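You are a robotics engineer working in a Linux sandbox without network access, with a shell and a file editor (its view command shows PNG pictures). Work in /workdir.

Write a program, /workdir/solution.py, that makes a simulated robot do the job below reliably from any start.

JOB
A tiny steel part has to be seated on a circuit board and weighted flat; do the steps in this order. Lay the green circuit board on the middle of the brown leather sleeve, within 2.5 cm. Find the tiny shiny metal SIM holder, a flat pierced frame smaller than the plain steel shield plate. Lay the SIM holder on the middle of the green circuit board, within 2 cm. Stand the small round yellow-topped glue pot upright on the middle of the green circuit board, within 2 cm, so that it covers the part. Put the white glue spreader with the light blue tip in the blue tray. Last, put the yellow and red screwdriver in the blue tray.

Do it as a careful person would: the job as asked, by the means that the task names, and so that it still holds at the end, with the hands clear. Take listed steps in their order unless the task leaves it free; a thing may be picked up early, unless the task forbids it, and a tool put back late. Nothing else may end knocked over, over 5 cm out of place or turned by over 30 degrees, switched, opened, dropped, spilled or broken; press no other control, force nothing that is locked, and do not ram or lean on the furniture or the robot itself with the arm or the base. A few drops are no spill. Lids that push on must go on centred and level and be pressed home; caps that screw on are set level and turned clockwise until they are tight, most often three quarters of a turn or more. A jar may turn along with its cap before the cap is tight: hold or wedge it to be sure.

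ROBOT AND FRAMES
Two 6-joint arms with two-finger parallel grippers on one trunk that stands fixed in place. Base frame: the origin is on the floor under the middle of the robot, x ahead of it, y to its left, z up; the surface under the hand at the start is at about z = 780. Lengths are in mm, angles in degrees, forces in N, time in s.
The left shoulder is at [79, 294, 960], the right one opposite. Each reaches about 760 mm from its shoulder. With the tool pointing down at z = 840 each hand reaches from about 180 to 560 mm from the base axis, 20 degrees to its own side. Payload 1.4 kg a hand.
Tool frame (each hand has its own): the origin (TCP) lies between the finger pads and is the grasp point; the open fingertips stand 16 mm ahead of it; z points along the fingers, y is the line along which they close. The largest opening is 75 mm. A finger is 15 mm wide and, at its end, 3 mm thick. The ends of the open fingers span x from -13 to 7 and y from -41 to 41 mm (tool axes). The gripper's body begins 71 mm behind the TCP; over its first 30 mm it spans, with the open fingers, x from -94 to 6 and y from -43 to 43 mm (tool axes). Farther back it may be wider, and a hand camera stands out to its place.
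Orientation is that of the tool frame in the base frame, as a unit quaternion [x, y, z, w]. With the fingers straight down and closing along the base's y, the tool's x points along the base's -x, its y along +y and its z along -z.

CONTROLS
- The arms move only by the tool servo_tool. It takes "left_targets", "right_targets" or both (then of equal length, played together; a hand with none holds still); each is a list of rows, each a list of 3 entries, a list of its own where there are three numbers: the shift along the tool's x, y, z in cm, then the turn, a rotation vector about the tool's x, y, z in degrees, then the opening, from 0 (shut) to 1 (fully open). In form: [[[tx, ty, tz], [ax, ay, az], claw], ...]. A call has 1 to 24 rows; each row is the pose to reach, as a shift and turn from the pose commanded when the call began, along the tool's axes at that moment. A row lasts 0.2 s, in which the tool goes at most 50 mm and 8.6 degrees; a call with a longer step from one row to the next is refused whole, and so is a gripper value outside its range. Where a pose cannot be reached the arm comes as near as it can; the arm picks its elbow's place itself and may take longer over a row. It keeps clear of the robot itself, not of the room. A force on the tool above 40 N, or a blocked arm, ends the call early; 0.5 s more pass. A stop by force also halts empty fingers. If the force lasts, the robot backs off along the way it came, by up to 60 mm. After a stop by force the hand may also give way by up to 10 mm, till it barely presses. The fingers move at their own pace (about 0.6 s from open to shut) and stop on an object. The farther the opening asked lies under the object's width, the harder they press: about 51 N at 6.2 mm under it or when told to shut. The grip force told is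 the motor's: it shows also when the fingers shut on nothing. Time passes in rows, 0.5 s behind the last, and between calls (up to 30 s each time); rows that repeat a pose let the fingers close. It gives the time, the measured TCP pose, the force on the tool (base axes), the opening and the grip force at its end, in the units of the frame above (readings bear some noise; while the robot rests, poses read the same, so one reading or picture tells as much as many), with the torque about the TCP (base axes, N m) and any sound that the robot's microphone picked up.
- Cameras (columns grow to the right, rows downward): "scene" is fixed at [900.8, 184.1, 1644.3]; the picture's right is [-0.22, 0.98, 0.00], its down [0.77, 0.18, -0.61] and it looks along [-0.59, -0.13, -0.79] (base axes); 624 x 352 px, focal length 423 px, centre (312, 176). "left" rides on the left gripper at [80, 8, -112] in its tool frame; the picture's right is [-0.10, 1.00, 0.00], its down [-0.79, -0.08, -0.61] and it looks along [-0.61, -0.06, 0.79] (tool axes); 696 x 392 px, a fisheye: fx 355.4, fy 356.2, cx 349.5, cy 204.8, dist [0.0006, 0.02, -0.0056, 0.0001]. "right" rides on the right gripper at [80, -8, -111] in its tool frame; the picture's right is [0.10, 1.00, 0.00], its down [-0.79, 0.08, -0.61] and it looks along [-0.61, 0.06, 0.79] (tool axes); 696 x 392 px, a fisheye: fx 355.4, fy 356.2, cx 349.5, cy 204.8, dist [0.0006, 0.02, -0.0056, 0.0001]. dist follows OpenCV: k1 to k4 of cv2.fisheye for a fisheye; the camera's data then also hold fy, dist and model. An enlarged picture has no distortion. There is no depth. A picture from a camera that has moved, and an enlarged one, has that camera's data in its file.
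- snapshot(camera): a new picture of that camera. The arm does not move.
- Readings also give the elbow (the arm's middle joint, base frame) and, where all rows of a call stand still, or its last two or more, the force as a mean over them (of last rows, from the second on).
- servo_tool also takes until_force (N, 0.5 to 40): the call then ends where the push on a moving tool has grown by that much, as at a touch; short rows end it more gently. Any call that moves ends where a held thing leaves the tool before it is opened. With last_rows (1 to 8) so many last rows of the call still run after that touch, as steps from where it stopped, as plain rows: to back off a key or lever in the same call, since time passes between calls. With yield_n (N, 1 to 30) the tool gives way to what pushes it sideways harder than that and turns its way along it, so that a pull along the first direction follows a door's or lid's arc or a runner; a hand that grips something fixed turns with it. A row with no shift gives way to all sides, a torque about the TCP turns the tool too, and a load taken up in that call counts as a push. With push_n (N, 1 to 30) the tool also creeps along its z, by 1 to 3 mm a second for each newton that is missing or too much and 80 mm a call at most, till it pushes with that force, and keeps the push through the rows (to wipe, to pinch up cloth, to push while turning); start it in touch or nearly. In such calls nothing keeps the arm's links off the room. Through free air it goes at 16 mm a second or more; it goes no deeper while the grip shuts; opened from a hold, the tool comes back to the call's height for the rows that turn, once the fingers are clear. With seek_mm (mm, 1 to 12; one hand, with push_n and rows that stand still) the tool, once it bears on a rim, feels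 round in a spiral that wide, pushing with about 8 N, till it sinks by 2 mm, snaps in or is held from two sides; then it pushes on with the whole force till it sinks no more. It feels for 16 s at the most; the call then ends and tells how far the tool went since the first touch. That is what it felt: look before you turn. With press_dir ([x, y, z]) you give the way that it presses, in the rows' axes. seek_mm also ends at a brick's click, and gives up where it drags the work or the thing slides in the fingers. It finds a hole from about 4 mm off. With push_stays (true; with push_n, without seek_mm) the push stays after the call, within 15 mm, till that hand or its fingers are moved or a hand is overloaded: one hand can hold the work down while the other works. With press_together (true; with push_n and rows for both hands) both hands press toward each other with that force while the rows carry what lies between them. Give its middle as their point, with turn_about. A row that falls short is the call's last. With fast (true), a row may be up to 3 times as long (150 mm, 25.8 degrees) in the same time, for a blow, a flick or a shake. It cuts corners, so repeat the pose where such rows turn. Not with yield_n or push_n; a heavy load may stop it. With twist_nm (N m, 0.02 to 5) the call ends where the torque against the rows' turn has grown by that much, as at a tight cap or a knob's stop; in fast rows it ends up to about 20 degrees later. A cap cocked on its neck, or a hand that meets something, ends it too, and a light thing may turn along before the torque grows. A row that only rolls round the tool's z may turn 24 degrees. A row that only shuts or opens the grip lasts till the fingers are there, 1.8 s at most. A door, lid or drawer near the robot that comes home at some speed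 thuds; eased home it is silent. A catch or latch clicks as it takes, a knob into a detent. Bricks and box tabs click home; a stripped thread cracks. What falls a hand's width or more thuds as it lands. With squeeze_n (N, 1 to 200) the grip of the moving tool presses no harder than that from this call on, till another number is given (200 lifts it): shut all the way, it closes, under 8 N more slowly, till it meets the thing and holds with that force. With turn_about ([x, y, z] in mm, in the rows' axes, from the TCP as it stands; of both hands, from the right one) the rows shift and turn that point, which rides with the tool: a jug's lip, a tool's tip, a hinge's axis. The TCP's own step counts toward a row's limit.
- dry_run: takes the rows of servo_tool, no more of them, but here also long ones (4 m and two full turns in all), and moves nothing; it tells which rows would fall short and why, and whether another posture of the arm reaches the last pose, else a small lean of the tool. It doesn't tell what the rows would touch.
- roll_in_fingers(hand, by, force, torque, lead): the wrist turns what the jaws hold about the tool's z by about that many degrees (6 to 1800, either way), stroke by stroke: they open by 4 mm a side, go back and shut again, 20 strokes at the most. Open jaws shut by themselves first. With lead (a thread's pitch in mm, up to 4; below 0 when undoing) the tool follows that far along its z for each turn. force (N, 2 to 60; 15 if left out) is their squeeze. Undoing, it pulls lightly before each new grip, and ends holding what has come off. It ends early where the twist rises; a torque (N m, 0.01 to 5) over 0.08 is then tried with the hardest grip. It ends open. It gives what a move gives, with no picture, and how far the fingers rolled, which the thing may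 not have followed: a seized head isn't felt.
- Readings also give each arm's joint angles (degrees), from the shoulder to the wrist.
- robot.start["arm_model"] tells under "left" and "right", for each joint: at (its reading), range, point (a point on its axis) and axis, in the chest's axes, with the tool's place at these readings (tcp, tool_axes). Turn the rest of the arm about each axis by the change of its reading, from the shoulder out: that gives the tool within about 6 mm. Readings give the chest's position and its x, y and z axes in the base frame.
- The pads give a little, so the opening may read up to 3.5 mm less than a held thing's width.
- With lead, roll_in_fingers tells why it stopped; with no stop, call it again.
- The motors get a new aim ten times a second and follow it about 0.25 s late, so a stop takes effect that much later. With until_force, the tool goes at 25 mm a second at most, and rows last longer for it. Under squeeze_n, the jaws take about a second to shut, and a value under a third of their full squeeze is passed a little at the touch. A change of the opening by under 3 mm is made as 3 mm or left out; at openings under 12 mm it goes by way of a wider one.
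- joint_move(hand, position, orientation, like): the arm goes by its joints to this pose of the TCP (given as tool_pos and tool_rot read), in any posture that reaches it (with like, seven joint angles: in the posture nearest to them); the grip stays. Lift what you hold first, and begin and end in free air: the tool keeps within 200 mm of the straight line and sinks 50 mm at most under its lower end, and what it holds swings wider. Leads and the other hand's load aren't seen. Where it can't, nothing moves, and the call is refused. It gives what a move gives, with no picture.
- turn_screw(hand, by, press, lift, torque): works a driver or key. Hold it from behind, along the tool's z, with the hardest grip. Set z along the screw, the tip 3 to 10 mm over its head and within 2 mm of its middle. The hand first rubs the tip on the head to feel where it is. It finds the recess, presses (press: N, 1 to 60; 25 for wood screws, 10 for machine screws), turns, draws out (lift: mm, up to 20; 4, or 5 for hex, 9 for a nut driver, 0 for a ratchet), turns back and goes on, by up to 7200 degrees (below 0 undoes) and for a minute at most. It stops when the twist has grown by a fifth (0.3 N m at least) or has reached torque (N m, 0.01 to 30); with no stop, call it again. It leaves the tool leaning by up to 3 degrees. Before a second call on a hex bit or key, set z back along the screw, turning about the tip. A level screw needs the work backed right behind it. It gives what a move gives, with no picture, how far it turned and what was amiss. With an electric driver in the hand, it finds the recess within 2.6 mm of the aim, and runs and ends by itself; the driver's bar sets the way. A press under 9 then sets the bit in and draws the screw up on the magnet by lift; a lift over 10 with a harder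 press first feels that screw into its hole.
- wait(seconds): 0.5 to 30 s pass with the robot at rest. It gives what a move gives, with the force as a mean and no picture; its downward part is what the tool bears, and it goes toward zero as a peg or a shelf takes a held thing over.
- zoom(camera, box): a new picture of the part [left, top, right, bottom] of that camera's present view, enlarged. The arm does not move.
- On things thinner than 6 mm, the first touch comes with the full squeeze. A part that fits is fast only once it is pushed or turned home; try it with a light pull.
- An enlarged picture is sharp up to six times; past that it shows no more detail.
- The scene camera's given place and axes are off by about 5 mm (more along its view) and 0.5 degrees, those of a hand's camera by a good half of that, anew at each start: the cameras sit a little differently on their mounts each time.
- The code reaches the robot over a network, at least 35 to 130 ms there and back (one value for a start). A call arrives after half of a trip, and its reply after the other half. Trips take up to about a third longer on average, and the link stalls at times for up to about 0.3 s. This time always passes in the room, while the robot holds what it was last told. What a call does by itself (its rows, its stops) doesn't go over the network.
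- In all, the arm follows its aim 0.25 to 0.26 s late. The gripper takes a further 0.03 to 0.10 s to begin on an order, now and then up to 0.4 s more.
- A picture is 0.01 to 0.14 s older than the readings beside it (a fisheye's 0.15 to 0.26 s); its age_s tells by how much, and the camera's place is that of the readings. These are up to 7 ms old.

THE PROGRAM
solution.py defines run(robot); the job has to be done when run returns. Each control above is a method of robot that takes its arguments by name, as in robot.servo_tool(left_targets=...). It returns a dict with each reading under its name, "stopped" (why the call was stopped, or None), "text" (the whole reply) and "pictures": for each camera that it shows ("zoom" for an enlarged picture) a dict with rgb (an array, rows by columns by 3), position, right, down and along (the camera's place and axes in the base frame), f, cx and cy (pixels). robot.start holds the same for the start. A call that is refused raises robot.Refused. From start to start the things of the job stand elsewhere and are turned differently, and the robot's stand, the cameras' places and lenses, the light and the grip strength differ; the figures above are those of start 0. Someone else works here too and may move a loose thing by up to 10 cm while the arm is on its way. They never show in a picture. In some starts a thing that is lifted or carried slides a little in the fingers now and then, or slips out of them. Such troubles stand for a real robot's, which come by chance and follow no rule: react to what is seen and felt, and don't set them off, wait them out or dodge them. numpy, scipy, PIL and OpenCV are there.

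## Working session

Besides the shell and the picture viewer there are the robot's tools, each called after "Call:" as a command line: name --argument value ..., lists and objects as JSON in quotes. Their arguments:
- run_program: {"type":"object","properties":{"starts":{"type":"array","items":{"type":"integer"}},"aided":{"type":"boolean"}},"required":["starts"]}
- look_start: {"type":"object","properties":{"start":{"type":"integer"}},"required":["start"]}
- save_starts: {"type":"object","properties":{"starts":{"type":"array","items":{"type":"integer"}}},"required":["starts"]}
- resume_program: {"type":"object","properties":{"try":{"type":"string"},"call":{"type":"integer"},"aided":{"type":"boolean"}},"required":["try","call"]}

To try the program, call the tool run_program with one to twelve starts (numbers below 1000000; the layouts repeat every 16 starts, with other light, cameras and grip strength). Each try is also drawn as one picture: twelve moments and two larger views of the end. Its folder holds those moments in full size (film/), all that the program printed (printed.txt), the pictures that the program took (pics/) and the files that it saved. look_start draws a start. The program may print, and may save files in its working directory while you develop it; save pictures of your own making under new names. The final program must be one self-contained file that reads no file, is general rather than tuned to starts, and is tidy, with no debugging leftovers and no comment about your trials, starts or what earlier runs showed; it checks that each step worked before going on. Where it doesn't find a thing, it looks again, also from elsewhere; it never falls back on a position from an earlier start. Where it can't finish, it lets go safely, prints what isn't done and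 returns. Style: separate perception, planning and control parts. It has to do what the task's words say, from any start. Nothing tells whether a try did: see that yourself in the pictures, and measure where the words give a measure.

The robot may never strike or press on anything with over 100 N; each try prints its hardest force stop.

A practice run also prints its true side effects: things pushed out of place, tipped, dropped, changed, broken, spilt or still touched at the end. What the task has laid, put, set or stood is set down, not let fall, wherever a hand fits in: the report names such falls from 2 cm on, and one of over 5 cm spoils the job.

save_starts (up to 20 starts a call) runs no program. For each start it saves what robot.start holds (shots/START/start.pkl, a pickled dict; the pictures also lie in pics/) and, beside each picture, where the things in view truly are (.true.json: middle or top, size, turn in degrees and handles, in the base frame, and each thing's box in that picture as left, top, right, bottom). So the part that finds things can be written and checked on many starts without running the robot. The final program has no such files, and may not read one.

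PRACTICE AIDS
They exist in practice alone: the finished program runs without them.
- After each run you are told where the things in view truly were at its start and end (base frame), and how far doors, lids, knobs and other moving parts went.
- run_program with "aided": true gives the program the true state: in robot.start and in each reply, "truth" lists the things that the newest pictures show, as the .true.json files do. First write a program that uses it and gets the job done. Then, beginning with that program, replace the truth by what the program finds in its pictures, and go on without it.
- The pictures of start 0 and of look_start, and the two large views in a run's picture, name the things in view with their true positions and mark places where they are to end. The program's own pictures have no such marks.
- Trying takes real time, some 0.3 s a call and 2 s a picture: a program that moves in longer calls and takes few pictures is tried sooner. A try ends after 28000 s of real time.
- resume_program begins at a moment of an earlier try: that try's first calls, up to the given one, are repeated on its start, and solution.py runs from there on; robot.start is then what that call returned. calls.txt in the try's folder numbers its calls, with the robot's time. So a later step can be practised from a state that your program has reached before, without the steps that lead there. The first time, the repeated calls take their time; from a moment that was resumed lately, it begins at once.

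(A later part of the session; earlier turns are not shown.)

```bash
cd /workdir; cat dev/parts/60_plan.py dev/parts/50_model.py dev/parts/55_obstacles.py
```

```text
# ======================================================================================
# Planning: grasps, places and paths
# ======================================================================================

PAD_END = 18.6
IMPOSSIBLE = 1e4


@dataclass(frozen=True)
class Handling:
    """How a thing is taken.

    Each grip is (place along the thing, turn of the jaws, width there, cost). The fingertips
    end `tip_gap` above its foot; at zero they feel for the surface. A round thing may be taken
    from any side of its axis, and then `tip_gap` is how far they reach past the axis.
    """
    grips: tuple
    tip_gap: float
    slack: float
    squeeze: float
    lean_cost: float
    tolerance: float


HANDLING = {
    BOARD: Handling(((0, 0, 38, 0), (0, 90, 58, 12)), 0.0, 9.0, 15.0, 1.0, 5.0),
    SIM: Handling(((-16, 0, 19.5, 0),), 0.0, 8.0, 7.0, 2.5, 2.5),
    POT: Handling(tuple((0, angle, 42, 0) for angle in range(0, 180, 15)), 2.5, 10.0, 20.0, 0.7, 4.0),
    SPREADER: Handling(((-3, 0, 11, 0), (-22, 0, 11, 15), (16, 0, 11, 15)), 2.5, 11.0, 20.0, 0.7, 5.0),
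    SCREWDRIVER: Handling(((50, 0, 21, 0),), 8.0, 7.0, 45.0, 0.4, 3.5),
}


@dataclass
class Grasp:
    """A way to hold a thing: the tool's pose in the thing's frame, and the jaws' widths."""
    hold: Pose
    width: float
    opening: float
    spin: float
    cost: float

    def approach(self, pose):
        """The direction in which the tool backs away from the thing at that pose."""
        closing = (pose @ self.hold).R[:, 1]
        return unit(UP - closing * closing[2])


def grasps(shape):
    way = HANDLING[shape]
    spins = range(-75, 76, 5) if shape.round else [0]
    leans = range(-50, 51, 10) if shape.round else (-15, -10, -5, 0, 4, 8, 12, 16, 20, 25, 30, 36, 44)
    for (place, angle, width, cost), flip, spin, lean in itertools.product(way.grips, (0, 180), spins, leans):
        axes = turn([np.radians(spin), 0, 0]) @ tool_axes(np.radians(angle + flip), np.radians(lean))
        if shape.round:
            origin = [place, 0, 0] - axes[:, 2] * (TIP_Z - way.tip_gap)
        else:
            origin = [place, 0, 0] - axes @ [3.5 * np.clip(lean / 12, -1, 1), 0, TIP_Z]
            origin[2] = way.tip_gap - shape.level - (axes @ [5.5 * np.sign(lean), 0, PAD_END])[2]
        yield Grasp(Pose(origin, axes), width, min(width + 2 * way.slack, FULL_OPENING), np.radians(spin),
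                    cost + way.lean_cost * (abs(lean) + abs(spin)))


def pose_cost(arm, grasp, pose, obstacles):
    """What speaks against holding a thing at that pose: little reach to spare, or obstacles."""
    tool = pose @ grasp.hold
    room = min(arm.room(tool), arm.room(tool.shifted(12 * grasp.approach(pose))) + 2)
    if room < 6:
        return IMPOSSIBLE
    return 1.5 * max(22 - room, 0) + obstacles.cost(tool.apply(hand_points(grasp.opening)))


def ranked_grasps(arm, thing, obstacles):
    rated = [(g.cost + pose_cost(arm, g, thing.pose, obstacles), g) for g in grasps(thing.shape)]
    return sorted((pair for pair in rated if pair[0] < IMPOSSIBLE), key=lambda pair: pair[0])


def best_place(arm, grasp, places, obstacles):
    """The cost and pose of the best of the places, given as such pairs, cheapest first."""
    best = (IMPOSSIBLE, None)
    spins = (0, -20, 20, -40, 40) if grasp.spin else (0,)
    for (cost, pose), spin in itertools.product(places, spins):
        if cost + 0.5 * abs(spin) < best[0]:
            pose = Pose(pose.p, pose.R @ turn([np.radians(spin) - grasp.spin, 0, 0]))
            cost += 0.5 * abs(spin) + pose_cost(arm, grasp, pose, obstacles)
            best = min(best, (cost, pose), key=lambda pair: pair[0])
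    return best


def places_on(shape, base):
    """Poses of a thing on the middle of another; lengthwise looks best."""
    centre = np.array([*base.centre[:2], base.top + shape.level])
    places = [(6.0 * abs(np.sin(angle)) * bool(shape.period), Pose(centre, yaw_turn(base.yaw + angle)))
              for angle in np.radians(np.arange(0, 360, 15))]
    return sorted(places, key=lambda pair: pair[0])


def free_places(shape, centres, yaws, obstacles, count):
    """The poses, among the given middles and turns, that leave a thing the most space."""
    body = body_points(shape)
    rated = [(obstacles.cost(pose.apply(body), 20.0), pose)
             for pose in (Pose(c, yaw_turn(yaw)) for c, yaw in itertools.product(centres, yaws))]
    return sorted(rated, key=lambda pair: pair[0])[:count]


def places_in(shape, tray, obstacles):
    floor = tray.foot + TRAY_FLOOR + shape.level - tray.centre[2]
    centres = tray.pose.apply(block((-64, 64), (-96, 96), (floor, floor), 8))
    return free_places(shape, centres, tray.yaw + np.radians([0, 90, 180, 270]), obstacles, 120)


def relay_places(shape, arm, obstacles):
    """Poses on the bare table from which that arm can take the thing with an upright hand."""
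    spots = bench_grid(24.0).reshape(-1, 3)
    reach = np.linalg.norm(spots[:, :2] - arm.base[:2], axis=1)
    bare = obstacles.on_table(spots, shape.radius)
    centres = spots[bare & (reach > 300) & (reach < 440)] + UP * shape.level
    return free_places(shape, centres, np.radians(np.arange(0, 360, 45)), obstacles, 400)


@functools.cache
def body_points(shape):
    """Points on a thing's underside, in its own frame."""
    x, y = shape.size[:2] / 2
    return block((-x, x), (-y, y), (-shape.level, -shape.level), 8)


@dataclass
class Plan:
    cost: float
    arm: ArmModel
    grasp: Grasp
    place: Pose
    relay: bool = False


def plan_move(arm, thing, places, obstacles):
    """The best way for an arm to bring a thing to one of the places."""
    best = Plan(IMPOSSIBLE, arm, None, None)
    for cost, grasp in ranked_grasps(arm, thing, obstacles)[:14]:
        if cost < best.cost:
            place_cost, place = best_place(arm, grasp, places, obstacles)
            best = min(best, Plan(cost + place_cost, arm, grasp, place), key=lambda plan: plan.cost)
    return best


def plan_path(arm, start, end, points, obstacles, margin):
    """Tool poses from start to end that keep the points (tool frame) above the obstacles."""
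    first, last = arm.joints(start), arm.joints(end)
    shares = np.linspace(0, 1, 2 + int(np.degrees(np.abs(last - first).max()) / 2.5))
    path = [start] + [arm.pose(first + (last - first) * share) for share in shares[1:-1]] + [end]
    heights = np.array([pose.p[2] + obstacles.lift(pose.apply(points), margin) for pose in path])
    heights = np.maximum(heights, start.p[2] + (end.p[2] - start.p[2]) * shares)
    heights = np.minimum(np.maximum.accumulate(heights), np.maximum.accumulate(heights[::-1])[::-1])
    heights = ndimage.uniform_filter1d(ndimage.maximum_filter1d(heights, 5), 5)
    raised = [arm.within_reach(pose.shifted(UP * (z - pose.p[2]))) for pose, z in zip(path, heights)]
    return [start] + raised + [end]


def viewpoint(arm, point):
    """A tool pose from which the hand's camera overlooks a point and the cloth before it."""
    bearing = arm.bearing(point)
    spot = np.array([*point[:2], TABLE_Z + 115]) - 75 * heading(bearing)
    lean = np.interp(flat_distance(spot, arm.base), (400, 560), (0.0, 0.45))
    return arm.within_reach(Pose(spot, tool_axes(bearing, lean)))


def search_points():
    """Points from whose viewpoints the hands overlook all of the bench that they can reach."""
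    ys = (480, 300, 120, -60, -240, -420)
    return [np.array([x, y, TABLE_Z]) for x, row in ((380, ys), (600, ys[::-1])) for y in row]

# ======================================================================================
# Planning: the arm model
# ======================================================================================

class ArmModel:
    """Kinematics of one arm (yaw, three pitches, yaw, roll) and the error of its readings."""

    JOINTS = [0, 1, 3, 4, 5, 6]
    AHEAD = np.radians([0, 0, 90, 0, 90, 0])

    def __init__(self, start, name):
        self.name = name
        self.shift, self.twist = np.zeros(3), np.eye(3)
        data = start["arm_model"][name]
        chest = Pose(start["chest position"], np.array(start["chest axes"]).T)
        self.at = np.radians(data["at"])[self.JOINTS]
        self.limits = np.radians(data["range"])[self.JOINTS]
        self.points = chest.apply(np.array(data["point"])[self.JOINTS])
        self.axes = unit(np.array(data["axis"])[self.JOINTS] @ chest.R.T)
        axes = Rotation.from_matrix(np.array(data["tool_axes"]).T).as_matrix()
        self.tool = chest @ Pose(data["tcp"], axes)
        links = self.links(self.AHEAD)
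        self.ahead = links[-1] @ self.tool
        points = np.array([link.apply(p) for link, p in zip(links, self.points)])
        self.signs = np.sign([(link.R @ a)[k] for link, a, k in zip(links, self.axes, (2, 1, 1, 1, 2, 0))])
        self.base = points[0]
        wrist = np.array([points[4][0], self.base[1], points[5][2]])
        self.to_wrist = wrist - self.ahead.p
        plane = [complex(p[0] - self.base[0], -p[2]) for p in (*points[1:4], wrist)]
        self.shoulder = plane[0]
        self.upper, self.fore, self.last = np.diff(plane)

    def links(self, joints):
        frames, frame = [], Pose(np.zeros(3), np.eye(3))
        for point, axis, angle in zip(self.points, self.axes, joints - self.at):
            rotation = turn(axis * angle)
            frame = frame @ Pose(point - rotation @ point, rotation)
            frames.append(frame)
        return frames

    def calibrate(self, reading, true):
        self.shift, self.twist = true.p - reading.p, reading.R.T @ true.R

    def true(self, reading):
        return Pose(reading.p + self.shift, reading.R @ self.twist)

    def reading(self, true):
        return Pose(true.p - self.shift, true.R @ self.twist.T)

    def pose(self, joints):
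        return self.true(self.links(joints)[-1] @ self.tool)

    def joints(self, pose):
        return self.solve(self.reading(pose))[0]

    def room(self, pose):
        return self.solve(self.reading(pose))[1]

    def within_reach(self, pose):
        """The pose, moved toward the arm's comfortable distance as far as is needed to reach it."""
        out = (pose.p - self.base) * [1, 1, 0]
        way = unit(out) * np.sign(380 - np.linalg.norm(out))
        tries = (pose.shifted(way * distance) for distance in range(0, 120, 3))
        return next((near for near in tries if self.room(near) > 4), pose)

    def solve(self, pose):
        """Joint angles for a pose as read, and the room left to the nearest limit (mm or degrees)."""
        relative = pose.R @ self.ahead.R.T
        wrist = pose.p + relative @ self.to_wrist
        out = wrist - self.base
        yaw = np.arctan2(out[1], out[0])
        n = yaw_turn(-yaw) @ relative
        pitch = np.arctan2(-n[2, 0], n[0, 0])
        span = complex(np.hypot(out[0], out[1]), -wrist[2]) - self.last * np.exp(1j * pitch) - self.shoulder
        upper, fore = abs(self.upper), abs(self.fore)
        bend = np.arccos(np.clip((abs(span) ** 2 - upper ** 2 - fore ** 2) / (2 * upper * fore), -1, 1))
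        elbow = bend - np.angle(self.fore / self.upper)
        shoulder = np.angle(span / (self.upper + self.fore * np.exp(1j * elbow)))
        angles = [yaw, shoulder, elbow, pitch - shoulder - elbow,
                  np.arcsin(np.clip(n[1, 0], -1, 1)), np.arctan2(-n[1, 2], n[1, 1])]
        joints = self.AHEAD + self.signs * wrap(np.array(angles))
        room = np.degrees(np.minimum(joints - self.limits[:, 0], self.limits[:, 1] - joints))
        return joints, min(room.min(), upper + fore - abs(span))

    def bearing(self, point):
        return np.arctan2(point[1] - self.base[1], point[0] - self.base[0])


def tool_axes(yaw, lean=0.0):
    """Tool axes pointing down with the camera behind, facing yaw, fingers leaning out ahead."""
    return yaw_turn(yaw) @ turn([0.0, -lean, 0.0]) @ np.diag([-1.0, 1.0, -1.0])



# ======================================================================================
# Planning: obstacles
# ======================================================================================

def block(xs, ys, zs, spacing):
    """Points that fill a box."""
    return np.array(list(itertools.product(*(
        np.linspace(low, high, int(np.ceil((high - low) / spacing)) + 1) for low, high in (xs, ys, zs)))))


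@functools.cache
def hand_points(width):
    """Points on the outside of a hand with that opening, in the tool frame."""
    parts = []
    for z in (16, 12, 8, 2, -6, -16, -26, -36, -44, -52, -66):
        front, back, outer = (np.interp(-z, -FINGER_SECTIONS[:, 0], FINGER_SECTIONS[:, k]) for k in (1, 2, 3))
        section = block((back, front), (0, outer), (z, z), 7 if z > -10 else 14)
        parts += [finger_points(section, side, width) for side in (-1, 1)]
    parts.append(block((-94, 6), (-43, 43), (-88, -66), 22))
    parts.append(block((-72, -16), (-28, 28), (-190, -110), 28))
    parts.append(block((10, 98), (-20, 20), (-132, -108), 22))
    return np.vstack(parts)


class HeightMap:
    """Heights above the table on the bench grid."""

    RADII = np.array([0.0, 2.0, 5.0, 9.0, 14.0, 22.0])

    def __init__(self, heights):
        tops = np.where(heights > 0, heights + TABLE_Z, 0).astype(np.float32)
        self.grown = np.stack([tops] + [cv2.dilate(tops, disc(r / GRID_STEP)) for r in self.RADII[1:]], axis=-1)

    def tops(self, points):
        """For each point and each of the radii: the highest top that near."""
        return self.grown[bench_cells(points)]

    def clearances(self, points):
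        """About how far each point is from the nearest obstacle; negative inside one."""
        above = points[:, 2:] - self.tops(points)
        beside = np.hypot(self.RADII[:-1], np.maximum(above[:, 1:], 0)).min(axis=1)
        return np.minimum(np.minimum(above[:, 0], beside), self.RADII[-1])


class Obstacles:
    """The known things, which must not be touched, and the clutter, whose height is a bound."""

    def __init__(self, things, clutter, contents, table):
        spots = bench_grid(GRID_STEP)
        heights = np.where(contents, TRAY_FLOOR + 7.0, 0.0)
        for thing in things:
            distance = thing.distance(spots)
            solid = (distance < 0) & ((distance > -TRAY_WALL) | (thing.shape is not TRAY))
            heights[solid] = np.maximum(heights[solid], thing.top - TABLE_Z)
        self.known, self.clutter = HeightMap(heights), HeightMap(clutter)
        self.table = table

    def cost(self, points, wanted=10.0):
        """Grows as the points come near obstacles; steeply where they would meet a known one."""
        known = self.known.clearances(points).min()
        clutter = np.maximum(12.0 - self.clutter.clearances(points), 0)
        return (3.0 * max(wanted - known, 0) + 40.0 * max(2.0 - known, 0)
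                + 0.5 * clutter.max() + 5.0 * clutter.mean())

    def lift(self, points, margin):
        """How far the points must be raised to pass over everything."""
        tops = np.maximum(self.known.tops(points)[:, -2], self.clutter.tops(points)[:, -3])
        return (np.maximum(tops, TABLE_Z) + margin - points[:, 2]).max()

    def on_table(self, spots, radius):
        """Whether spots lie that far inside the table's near edge."""
        return self.table.on_table(spots - [radius, 0, 0])
```

```bash
cd /workdir; cat dev/parts/10_geometry.py dev/parts/20_camera.py dev/parts/30_gripper.py
```

```text
"""Seat a SIM holder on a circuit board under a glue pot, then put two tools in the tray.

Perception turns camera pictures into top views of the bench, finds the things in them and
measures where a hand truly is by matching its camera's view to the table cloth.
Planning chooses hands, grasps and places from the arm model.
Control moves the hands under visual feedback and checks every step.
Lengths are in mm and angles in radians, in the robot's base frame.
"""
import contextlib
import copy
import functools
import itertools
from dataclasses import dataclass, field, replace

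import cv2
import numpy as np
from scipy import ndimage
from scipy.optimize import least_squares
from scipy.spatial.transform import Rotation

TABLE_Z = 780.0
UP = np.array([0.0, 0.0, 1.0])
HANDS = ("left", "right")


# ======================================================================================
# Geometry
# ======================================================================================

def turn(vector):
    """Rotation matrix of a rotation vector."""
    return cv2.Rodrigues(np.asarray(vector, float))[0]


def turn_vector(matrix):
    return Rotation.from_matrix(matrix).as_rotvec()


def yaw_turn(angle):
    return turn(UP * angle)


def heading(angle):
    return np.array([np.cos(angle), np.sin(angle), 0.0])


def unit(vector):
    return vector / np.linalg.norm(vector, axis=-1, keepdims=True)


def wrap(angle, period=2 * np.pi):
    return (angle + period / 2) % period - period / 2


def flat_distance(a, b):
    return float(np.hypot(a[0] - b[0], a[1] - b[1]))


class Pose:
    """A rigid frame: origin p and axes R (columns)."""

    def __init__(self, p, R):
        self.p = np.array(p, float)
        self.R = np.array(R, float)

    def __matmul__(self, other):
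        return Pose(self.p + self.R @ other.p, self.R @ other.R)

    def inverse(self):
        return Pose(-self.R.T @ self.p, self.R.T)

    def apply(self, points):
        return np.asarray(points, float) @ self.R.T + self.p

    def shifted(self, shift):
        return Pose(self.p + shift, self.R)

    def gap(self, other):
        """Shift and rotation vector, in base axes, that lead from this pose to the other."""
        return other.p - self.p, turn_vector(other.R @ self.R.T)

    def moved(self, shift, rotation):
        return Pose(self.p + shift, turn(rotation) @ self.R)


# ======================================================================================
# Perception: cameras, top views and the cloth map
# ======================================================================================

CLOTH_COLOUR = np.array([68.0, 97.0, 134.0])


class View:
    """A picture with its camera model (pinhole or fisheye)."""

    def __init__(self, picture):
        self.rgb = picture["rgb"]
        axes = np.array([picture["right"], picture["down"], picture["along"]], float).T
        u, _, vt = np.linalg.svd(axes)
        self.pose = Pose(picture["position"], u @ vt)
        self.focal = np.array([picture["f"], picture.get("fy", picture["f"])], float)
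        self.centre = np.array([picture["cx"], picture["cy"]], float) - 0.5
        self.dist = picture.get("dist")
        self.hidden = None
        self.gains = np.ones(3, np.float32)

    def placed(self, pose):
        view = copy.copy(self)
        view.pose = pose
        return view

    def project(self, points):
        return self.pixels((np.asarray(points, float) - self.pose.p) @ self.pose.R)

    def pixels(self, local):
        """Pixels of points given in the camera's own frame."""
        if self.dist is None:
            return local[..., :2] / np.maximum(local[..., 2:], 1e-3) * self.focal + self.centre
        radius = np.hypot(local[..., 0], local[..., 1]) + 1e-9
        angle = np.arctan2(radius, local[..., 2])
        bent = angle * np.polyval([*self.dist[::-1], 1.0], angle * angle)
        return local[..., :2] * (bent / radius)[..., None] * self.focal + self.centre

    def shows(self, points, margin=0.0):
        pixel = self.project(points)
        size = np.array(self.rgb.shape[1::-1])
        return np.all((pixel > margin - 0.6) & (pixel < size - 0.4 - margin), axis=-1)


def slide(points, eye, z):
    """The points at height z that lie on the same lines of sight as the given ones."""
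    rays = points - eye
    return eye + rays * (z - eye[2]) / rays[..., 2:]


class TopView:
    """Pictures redrawn on a level plane: rows run along x, columns along y."""

    def __init__(self, views, low, high, step, z):
        self.low, self.step, self.z = np.array(low[:2], float), step, z
        self.eye = views[0].pose.p
        self.shape = tuple(int(n) for n in np.ceil((np.array(high[:2]) - self.low) / step))
        self.rgb = np.zeros(self.shape + (3,), np.float32)
        self.valid = np.zeros(self.shape, bool)
        for view in views:
            self._draw(view)

    @classmethod
    def around(cls, views, point, radius, step, z):
        return cls(views, point[:2] - radius, point[:2] + radius, step, z)

    def world(self, cells):
        xy = self.low + np.asarray(cells, float) * self.step
        return np.concatenate([xy, np.full(xy.shape[:-1] + (1,), self.z)], axis=-1)

    def cell(self, points):
        return (np.asarray(points, float)[..., :2] - self.low) / self.step

    def cells(self, stride=1):
        return np.stack(np.mgrid[:self.shape[0]:stride, :self.shape[1]:stride], axis=-1)

    def sample(self, image, points, fill=0.0):
        return ndimage.map_coordinates(image.astype(np.float32, copy=False),
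                                       np.moveaxis(self.cell(points), -1, 0), order=1, cval=fill)

    def _draw(self, view):
        stride = 12
        coarse = self.cells(stride)
        seen = coarse[view.shows(self.world(coarse))]
        if not len(seen):
            return
        low = np.maximum(seen.min(0) - 3 * stride, 0)
        high = np.minimum(seen.max(0) + 3 * stride, self.shape)
        part = np.s_[low[0]:high[0], low[1]:high[1]]
        pixel = view.project(self.world(np.stack(np.mgrid[part], axis=-1))).astype(np.float32)
        size = np.array(view.rgb.shape[1::-1])
        inside = np.all((pixel > -0.6) & (pixel < size - 0.4), axis=-1)
        pixel[~inside] = 0
        if view.hidden is not None:
            inside &= cv2.remap(view.hidden, pixel, None, cv2.INTER_NEAREST) == 0
        middle = self.world(seen.mean(0))
        spans = view.project(middle + np.eye(3)[:2] * self.step) - view.project(middle)
        shrink = np.linalg.svd(spans)[1].min()
        source = view.rgb * view.gains
        if shrink > 1.2:
            source = cv2.GaussianBlur(source, (0, 0), 0.45 * shrink)
        drawn = cv2.remap(source, pixel, None, cv2.INTER_LINEAR, borderMode=cv2.BORDER_REPLICATE)
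        self.rgb[part][inside] = drawn[inside]
        self.valid[part] |= inside


def blur(image, sigma):
    return cv2.GaussianBlur(image.astype(np.float32, copy=False), (0, 0), max(sigma, 0.3))


def disc(radius):
    size = 2 * max(1, int(round(radius))) + 1
    return cv2.getStructuringElement(cv2.MORPH_ELLIPSE, (size, size))


def morph(mask, operation, radius):
    return cv2.morphologyEx(mask.astype(np.uint8), operation, disc(radius)) > 0


def blueness(rgb):
    return (rgb[..., 2] - rgb[..., 0]) / (rgb[..., 2] + rgb[..., 0] + 20.0)


def colour_gains(rgb):
    """Channel gains that undo light and colour cast, judged by the blue cloth in a picture."""
    pixels = rgb.reshape(-1, 3).astype(np.float32)
    blue = blueness(pixels)
    cloth = pixels[blue > max(0.06, 0.45 * np.percentile(blue, 92))]
    if len(cloth) < 0.02 * len(pixels):
        return np.ones(3, np.float32)
    return (CLOTH_COLOUR / np.median(cloth, axis=0)).astype(np.float32)


def cloth_mask(top):
    """Where a top view shows blue, with the cloth's pale stripes filled in."""
    blue = blueness(blur(top.rgb, 1.0 / top.step))
    bluish = blue[top.valid & (blue > 0.06)]
    if bluish.size < 50:
        return np.zeros(top.shape, bool)
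    mask = top.valid & (blue > 0.4 * np.median(bluish))
    mask = morph(morph(mask, cv2.MORPH_OPEN, 1.5 / top.step), cv2.MORPH_CLOSE, 6.0 / top.step)
    return morph(mask & top.valid, cv2.MORPH_ERODE, 2.0 / top.step)


def cloth_pattern(top):
    """The cloth's pattern free of light and colour cast (zero elsewhere), and its mask."""
    mask = cloth_mask(top)
    weight = mask.astype(np.float32)[..., None]

    def smooth(image, millimetres):
        sigma = millimetres / top.step
        return blur(image * weight, sigma) / (blur(weight, sigma)[..., None] + 1e-4)

    level = np.log(top.rgb[..., [0, 2]] + 12.0)
    detail = smooth(level, 0.8) - smooth(level, 7.0)
    spread = np.sqrt(smooth(detail * detail, 9.0) + 0.04 ** 2)
    return (detail / spread * weight).astype(np.float32), mask


class ClothMap:
    """The cloth as the scene camera sees it; hand cameras are located against it."""

    LOW, HIGH = (140.0, -640.0), (900.0, 700.0)
    ROUNDS = ((2.0, 56, 52, 5.0), (2.0, 44, 12, 2.5), (1.0, 32, 4, 1.0), (1.0, 26, 3, 0.7))

    def __init__(self, views):
        self.layers = {}
        for step in (1.0, 2.0):
            top = TopView(views, self.LOW, self.HIGH, step, TABLE_Z)
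            self.layers[step] = (top, *cloth_pattern(top))

    def locate(self, view, guess, rough=True):
        """The camera's true pose, or None. Unless rough, the guess must be good to 10 mm."""
        pose, share, count = guess, 0.0, 0
        for step, patch, search, tolerance in self.ROUNDS[0 if rough else 1:]:
            seen, true = self._matches(view.placed(pose), step, patch, search)
            if len(seen) < 8:
                return None
            pose, agree = self._fit(pose, seen, true, tolerance)
            share, count = agree.mean(), agree.sum()
        shift, rotation = guess.gap(pose)
        plausible = np.linalg.norm(shift) < 60 and np.linalg.norm(rotation) < 0.25
        return pose if plausible and share > 0.55 and count >= 14 else None

    def _matches(self, view, step, patch, search):
        """Pairs of table points: where the view puts a patch of cloth and where the map has it."""
        chart, known, known_mask = self.layers[step]
        radius = np.clip(1.5 * (view.pose.p[2] - TABLE_Z), 150, 300)
        middle = view.pose.p + 0.4 * radius * view.pose.R[:, 2]
        low = np.clip(np.round(chart.cell(middle - radius)), 0, chart.shape).astype(int)
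        high = np.clip(np.round(chart.cell(middle + radius)), 0, chart.shape).astype(int)
        half, reach = int(patch / 2 / step), int(search / step)
        if np.any(high - low < 4 * half):
            return [], []
        top = TopView([view], chart.world(low), chart.world(high), step, TABLE_Z)
        pattern, mask = cloth_pattern(top)
        stride = int(np.clip(np.sqrt(mask.sum() / 260.0), half / 2, 2 * half))
        seen, true = [], []
        for cell in top.cells(stride).reshape(-1, 2):
            corner = cell + low - half - reach
            span = 2 * (half + reach)
            if np.any(cell < half) or np.any(cell + half > top.shape) or np.any(corner < 0) \
                    or np.any(corner + span > chart.shape):
                continue
            own = np.s_[cell[0] - half:cell[0] + half, cell[1] - half:cell[1] + half]
            area = np.s_[corner[0]:corner[0] + span, corner[1]:corner[1] + span]
            if mask[own].mean() < 0.7 or known_mask[area].mean() < 0.4 or pattern[own].std() < 0.45:
                continue
            score = cv2.matchTemplate(known[area], pattern[own], cv2.TM_CCORR_NORMED)
            peak = refined_peak(score)
            if peak is not None and score.max() > 0.5:
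                seen.append(top.world(cell))
                true.append(top.world(cell + peak - reach))
        return np.array(seen), np.array(true)

    @staticmethod
    def _fit(pose, seen, true, tolerance):
        """The camera pose that most pairs agree with."""
        rays = unit(seen - pose.p)
        scale = np.linalg.norm(seen - pose.p, axis=1)
        weight = np.minimum(1.0, 1.3 * np.median(scale) / scale)[:, None]

        def errors(change, pick=slice(None)):
            eye = pose.p + change[:3]
            turned = rays[pick] @ turn(change[3:] / 200.0).T
            hits = eye + turned * (TABLE_Z - eye[2]) / np.minimum(turned[:, 2:], -0.05)
            return ((hits - true[pick]) * weight[pick])[:, :2]

        def improve(change, pick, rounds):
            for _ in range(rounds):
                base = errors(change, pick).ravel()
                slopes = np.stack([errors(change + e, pick).ravel() - base for e in np.eye(6) * 0.1], 1) * 10
                change = change - np.linalg.solve(slopes.T @ slopes + 1e-3 * np.eye(6),
                                                  slopes.T @ base + 1e-3 * change)
            return change

        def cost(change):
            return np.minimum(np.linalg.norm(errors(change), axis=1), tolerance).sum()

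        chance = np.random.default_rng(0)
        trials = [improve(np.zeros(6), chance.choice(len(seen), 4, replace=False), 2)
                  for _ in range(150 if tolerance > 3 else 30)]
        best = min(trials, key=cost)
        for _ in range(3):
            agree = np.linalg.norm(errors(best), axis=1) < tolerance
            if agree.sum() >= 4:
                best = improve(best, agree, 2)
        return pose.moved(best[:3], best[3:] / 200.0), agree


def refined_peak(score):
    """Row and column of a score's maximum, between cells; None if it lies on the border."""
    i, j = np.unravel_index(np.argmax(score), score.shape)
    if not (0 < i < score.shape[0] - 1 and 0 < j < score.shape[1] - 1):
        return None
    s = score[i - 1:i + 2, j - 1:j + 2].astype(float)
    slope = np.array([s[2, 1] - s[0, 1], s[1, 2] - s[1, 0]]) / 2
    mixed = (s[2, 2] + s[0, 0] - s[2, 0] - s[0, 2]) / 4
    bend = np.array([[s[2, 1] + s[0, 1] - 2 * s[1, 1], mixed], [mixed, s[1, 2] + s[1, 0] - 2 * s[1, 1]]])
    return np.array([i, j]) - np.clip(np.linalg.solve(bend - 1e-6 * np.eye(2), slope), -1, 1)


# ======================================================================================
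# Perception: the gripper in its own camera
# ======================================================================================

TIP_Z = 16.0
FULL_OPENING = 75.0
FINGER_SECTIONS = np.array([
    # z, front x, back x, outer y (from the pad's face)
    [16.0, 6.0, -6.0, 2.4],
    [0.0, 6.5, -20.0, 6.0],
    [-16.0, 6.5, -35.0, 13.0],
    [-36.0, 6.5, -58.0, 22.0],
    [-50.0, 6.5, -94.0, 27.0],
    [-68.0, 6.5, -94.0, 27.0]])
FINGER_OUTLINE = np.array([
    [6.5, 4.65, 2.0], [6.3, 2.3, 15.2], [6.0, 1.95, 16.0], [5.2, 0.0, 16.0],
    [-5.1, 0.0, 16.0], [-17.3, -0.15, 1.5]])
OUTLINE_WEIGHTS = np.array([1.0, 0.3, 0.7, 0.8, 0.8]) / 3.6


def finger_points(points, side, width):
    """Points of a finger in the tool frame, for an opening of that width."""
    return (np.asarray(points, float) + [0.0, width / 2, 0.0]) * [1.0, side, 1.0]


def along_path(corners, spacing):
    """Evenly spaced points on a polyline, and its direction at each."""
    points, directions = [], []
    for a, b in itertools.pairwise(np.asarray(corners, float)):
        count = max(1, int(round(np.linalg.norm(b - a) / spacing)))
        points += [a + (b - a) * (k + 0.5) / count for k in range(count)]
        directions += [unit(b - a)] * count
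    return np.array(points), np.array(directions)


def gripper_mask(view, mount, width, pad):
    """The pixels of a hand camera's picture that the gripper covers, grown by pad (mm)."""
    mask = np.zeros(view.rgb.shape[:2], np.uint8)
    to_camera = mount.inverse()
    rings = [[[x, y, z] for x in (front + pad, back - pad) for y in (-pad, outer + pad)]
             for z, front, back, outer in FINGER_SECTIONS + [pad, 0, 0, 0]]
    solids = [finger_points(a + b, side, width) for side in (-1, 1) for a, b in itertools.pairwise(rings)]
    solids.append(list(itertools.product((-94, 9), (-66, -33, 0, 33, 66), (-62, -90))))
    for solid in solids:
        pixel = np.clip(view.pixels(to_camera.apply(solid)), -3000, 3000).astype(np.int32)
        cv2.fillConvexPoly(mask, cv2.convexHull(pixel), 1)
    return mask


def edge_field(rgb, floor):
    """Sharp edges as complex numbers: twice the normal's angle, fading out below the floor."""
    image = blur(np.sqrt(rgb.astype(np.float32)), 0.8)
    image -= 0.8 * blur(image, 3.0)
    slope = cv2.Sobel(image, cv2.CV_32F, 0, 1) / 8 + 1j * cv2.Sobel(image, cv2.CV_32F, 1, 0) / 8
    edges = np.mean(slope * slope, axis=-1) / (np.mean(np.abs(slope) ** 2, axis=-1) + floor ** 2)
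    return blur(np.dstack([edges.real, edges.imag]), 0.8)


def fit_mount(view, mount, width):
    """The camera's place on the tool, corrected so that the open fingertips fit their picture."""
    reach = int(0.06 * view.focal[0])
    field = np.pad(edge_field(view.rgb, 0.1), ((3 * reach,) * 2, (3 * reach,) * 2, (0, 0)))
    places, pixels = [], []
    for side in (-1, 1):
        outline = finger_points(FINGER_OUTLINE, side, width)
        corners = view.pixels(mount.inverse().apply(outline))[:, ::-1]
        origin = np.floor(corners.min(0)).astype(int) - 3
        template = np.zeros((*(np.ceil(corners.max(0)).astype(int) - origin + 4), 2), np.float32)
        for (a, b), weight in zip(itertools.pairwise(corners - origin), OUTLINE_WEIGHTS):
            cells = np.round(a + (b - a) * np.linspace(0.08, 0.92, 60)[:, None]).astype(int)
            edge = -complex(*unit(b - a)) ** 2 * weight / len(cells)
            np.add.at(template, tuple(cells.T), (edge.real, edge.imag))
        low = origin + 2 * reach
        high = low + template.shape[:2] + 2 * reach
        score = cv2.matchTemplate(field[low[0]:high[0], low[1]:high[1]], blur(template, 0.7), cv2.TM_CCORR)
        peak = refined_peak(score)
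        if peak is None or score.max() < 0.3:
            return None
        places.append(outline[2])
        pixels.append((corners[2] + peak - reach)[::-1])
    fit = least_squares(
        lambda s: (view.pixels(mount.shifted(s).inverse().apply(places)) - pixels).ravel(), np.zeros(3))
    return mount.shifted(fit.x) if np.linalg.norm(fit.x) < 15 and np.abs(fit.fun).max() < 9 else None
```

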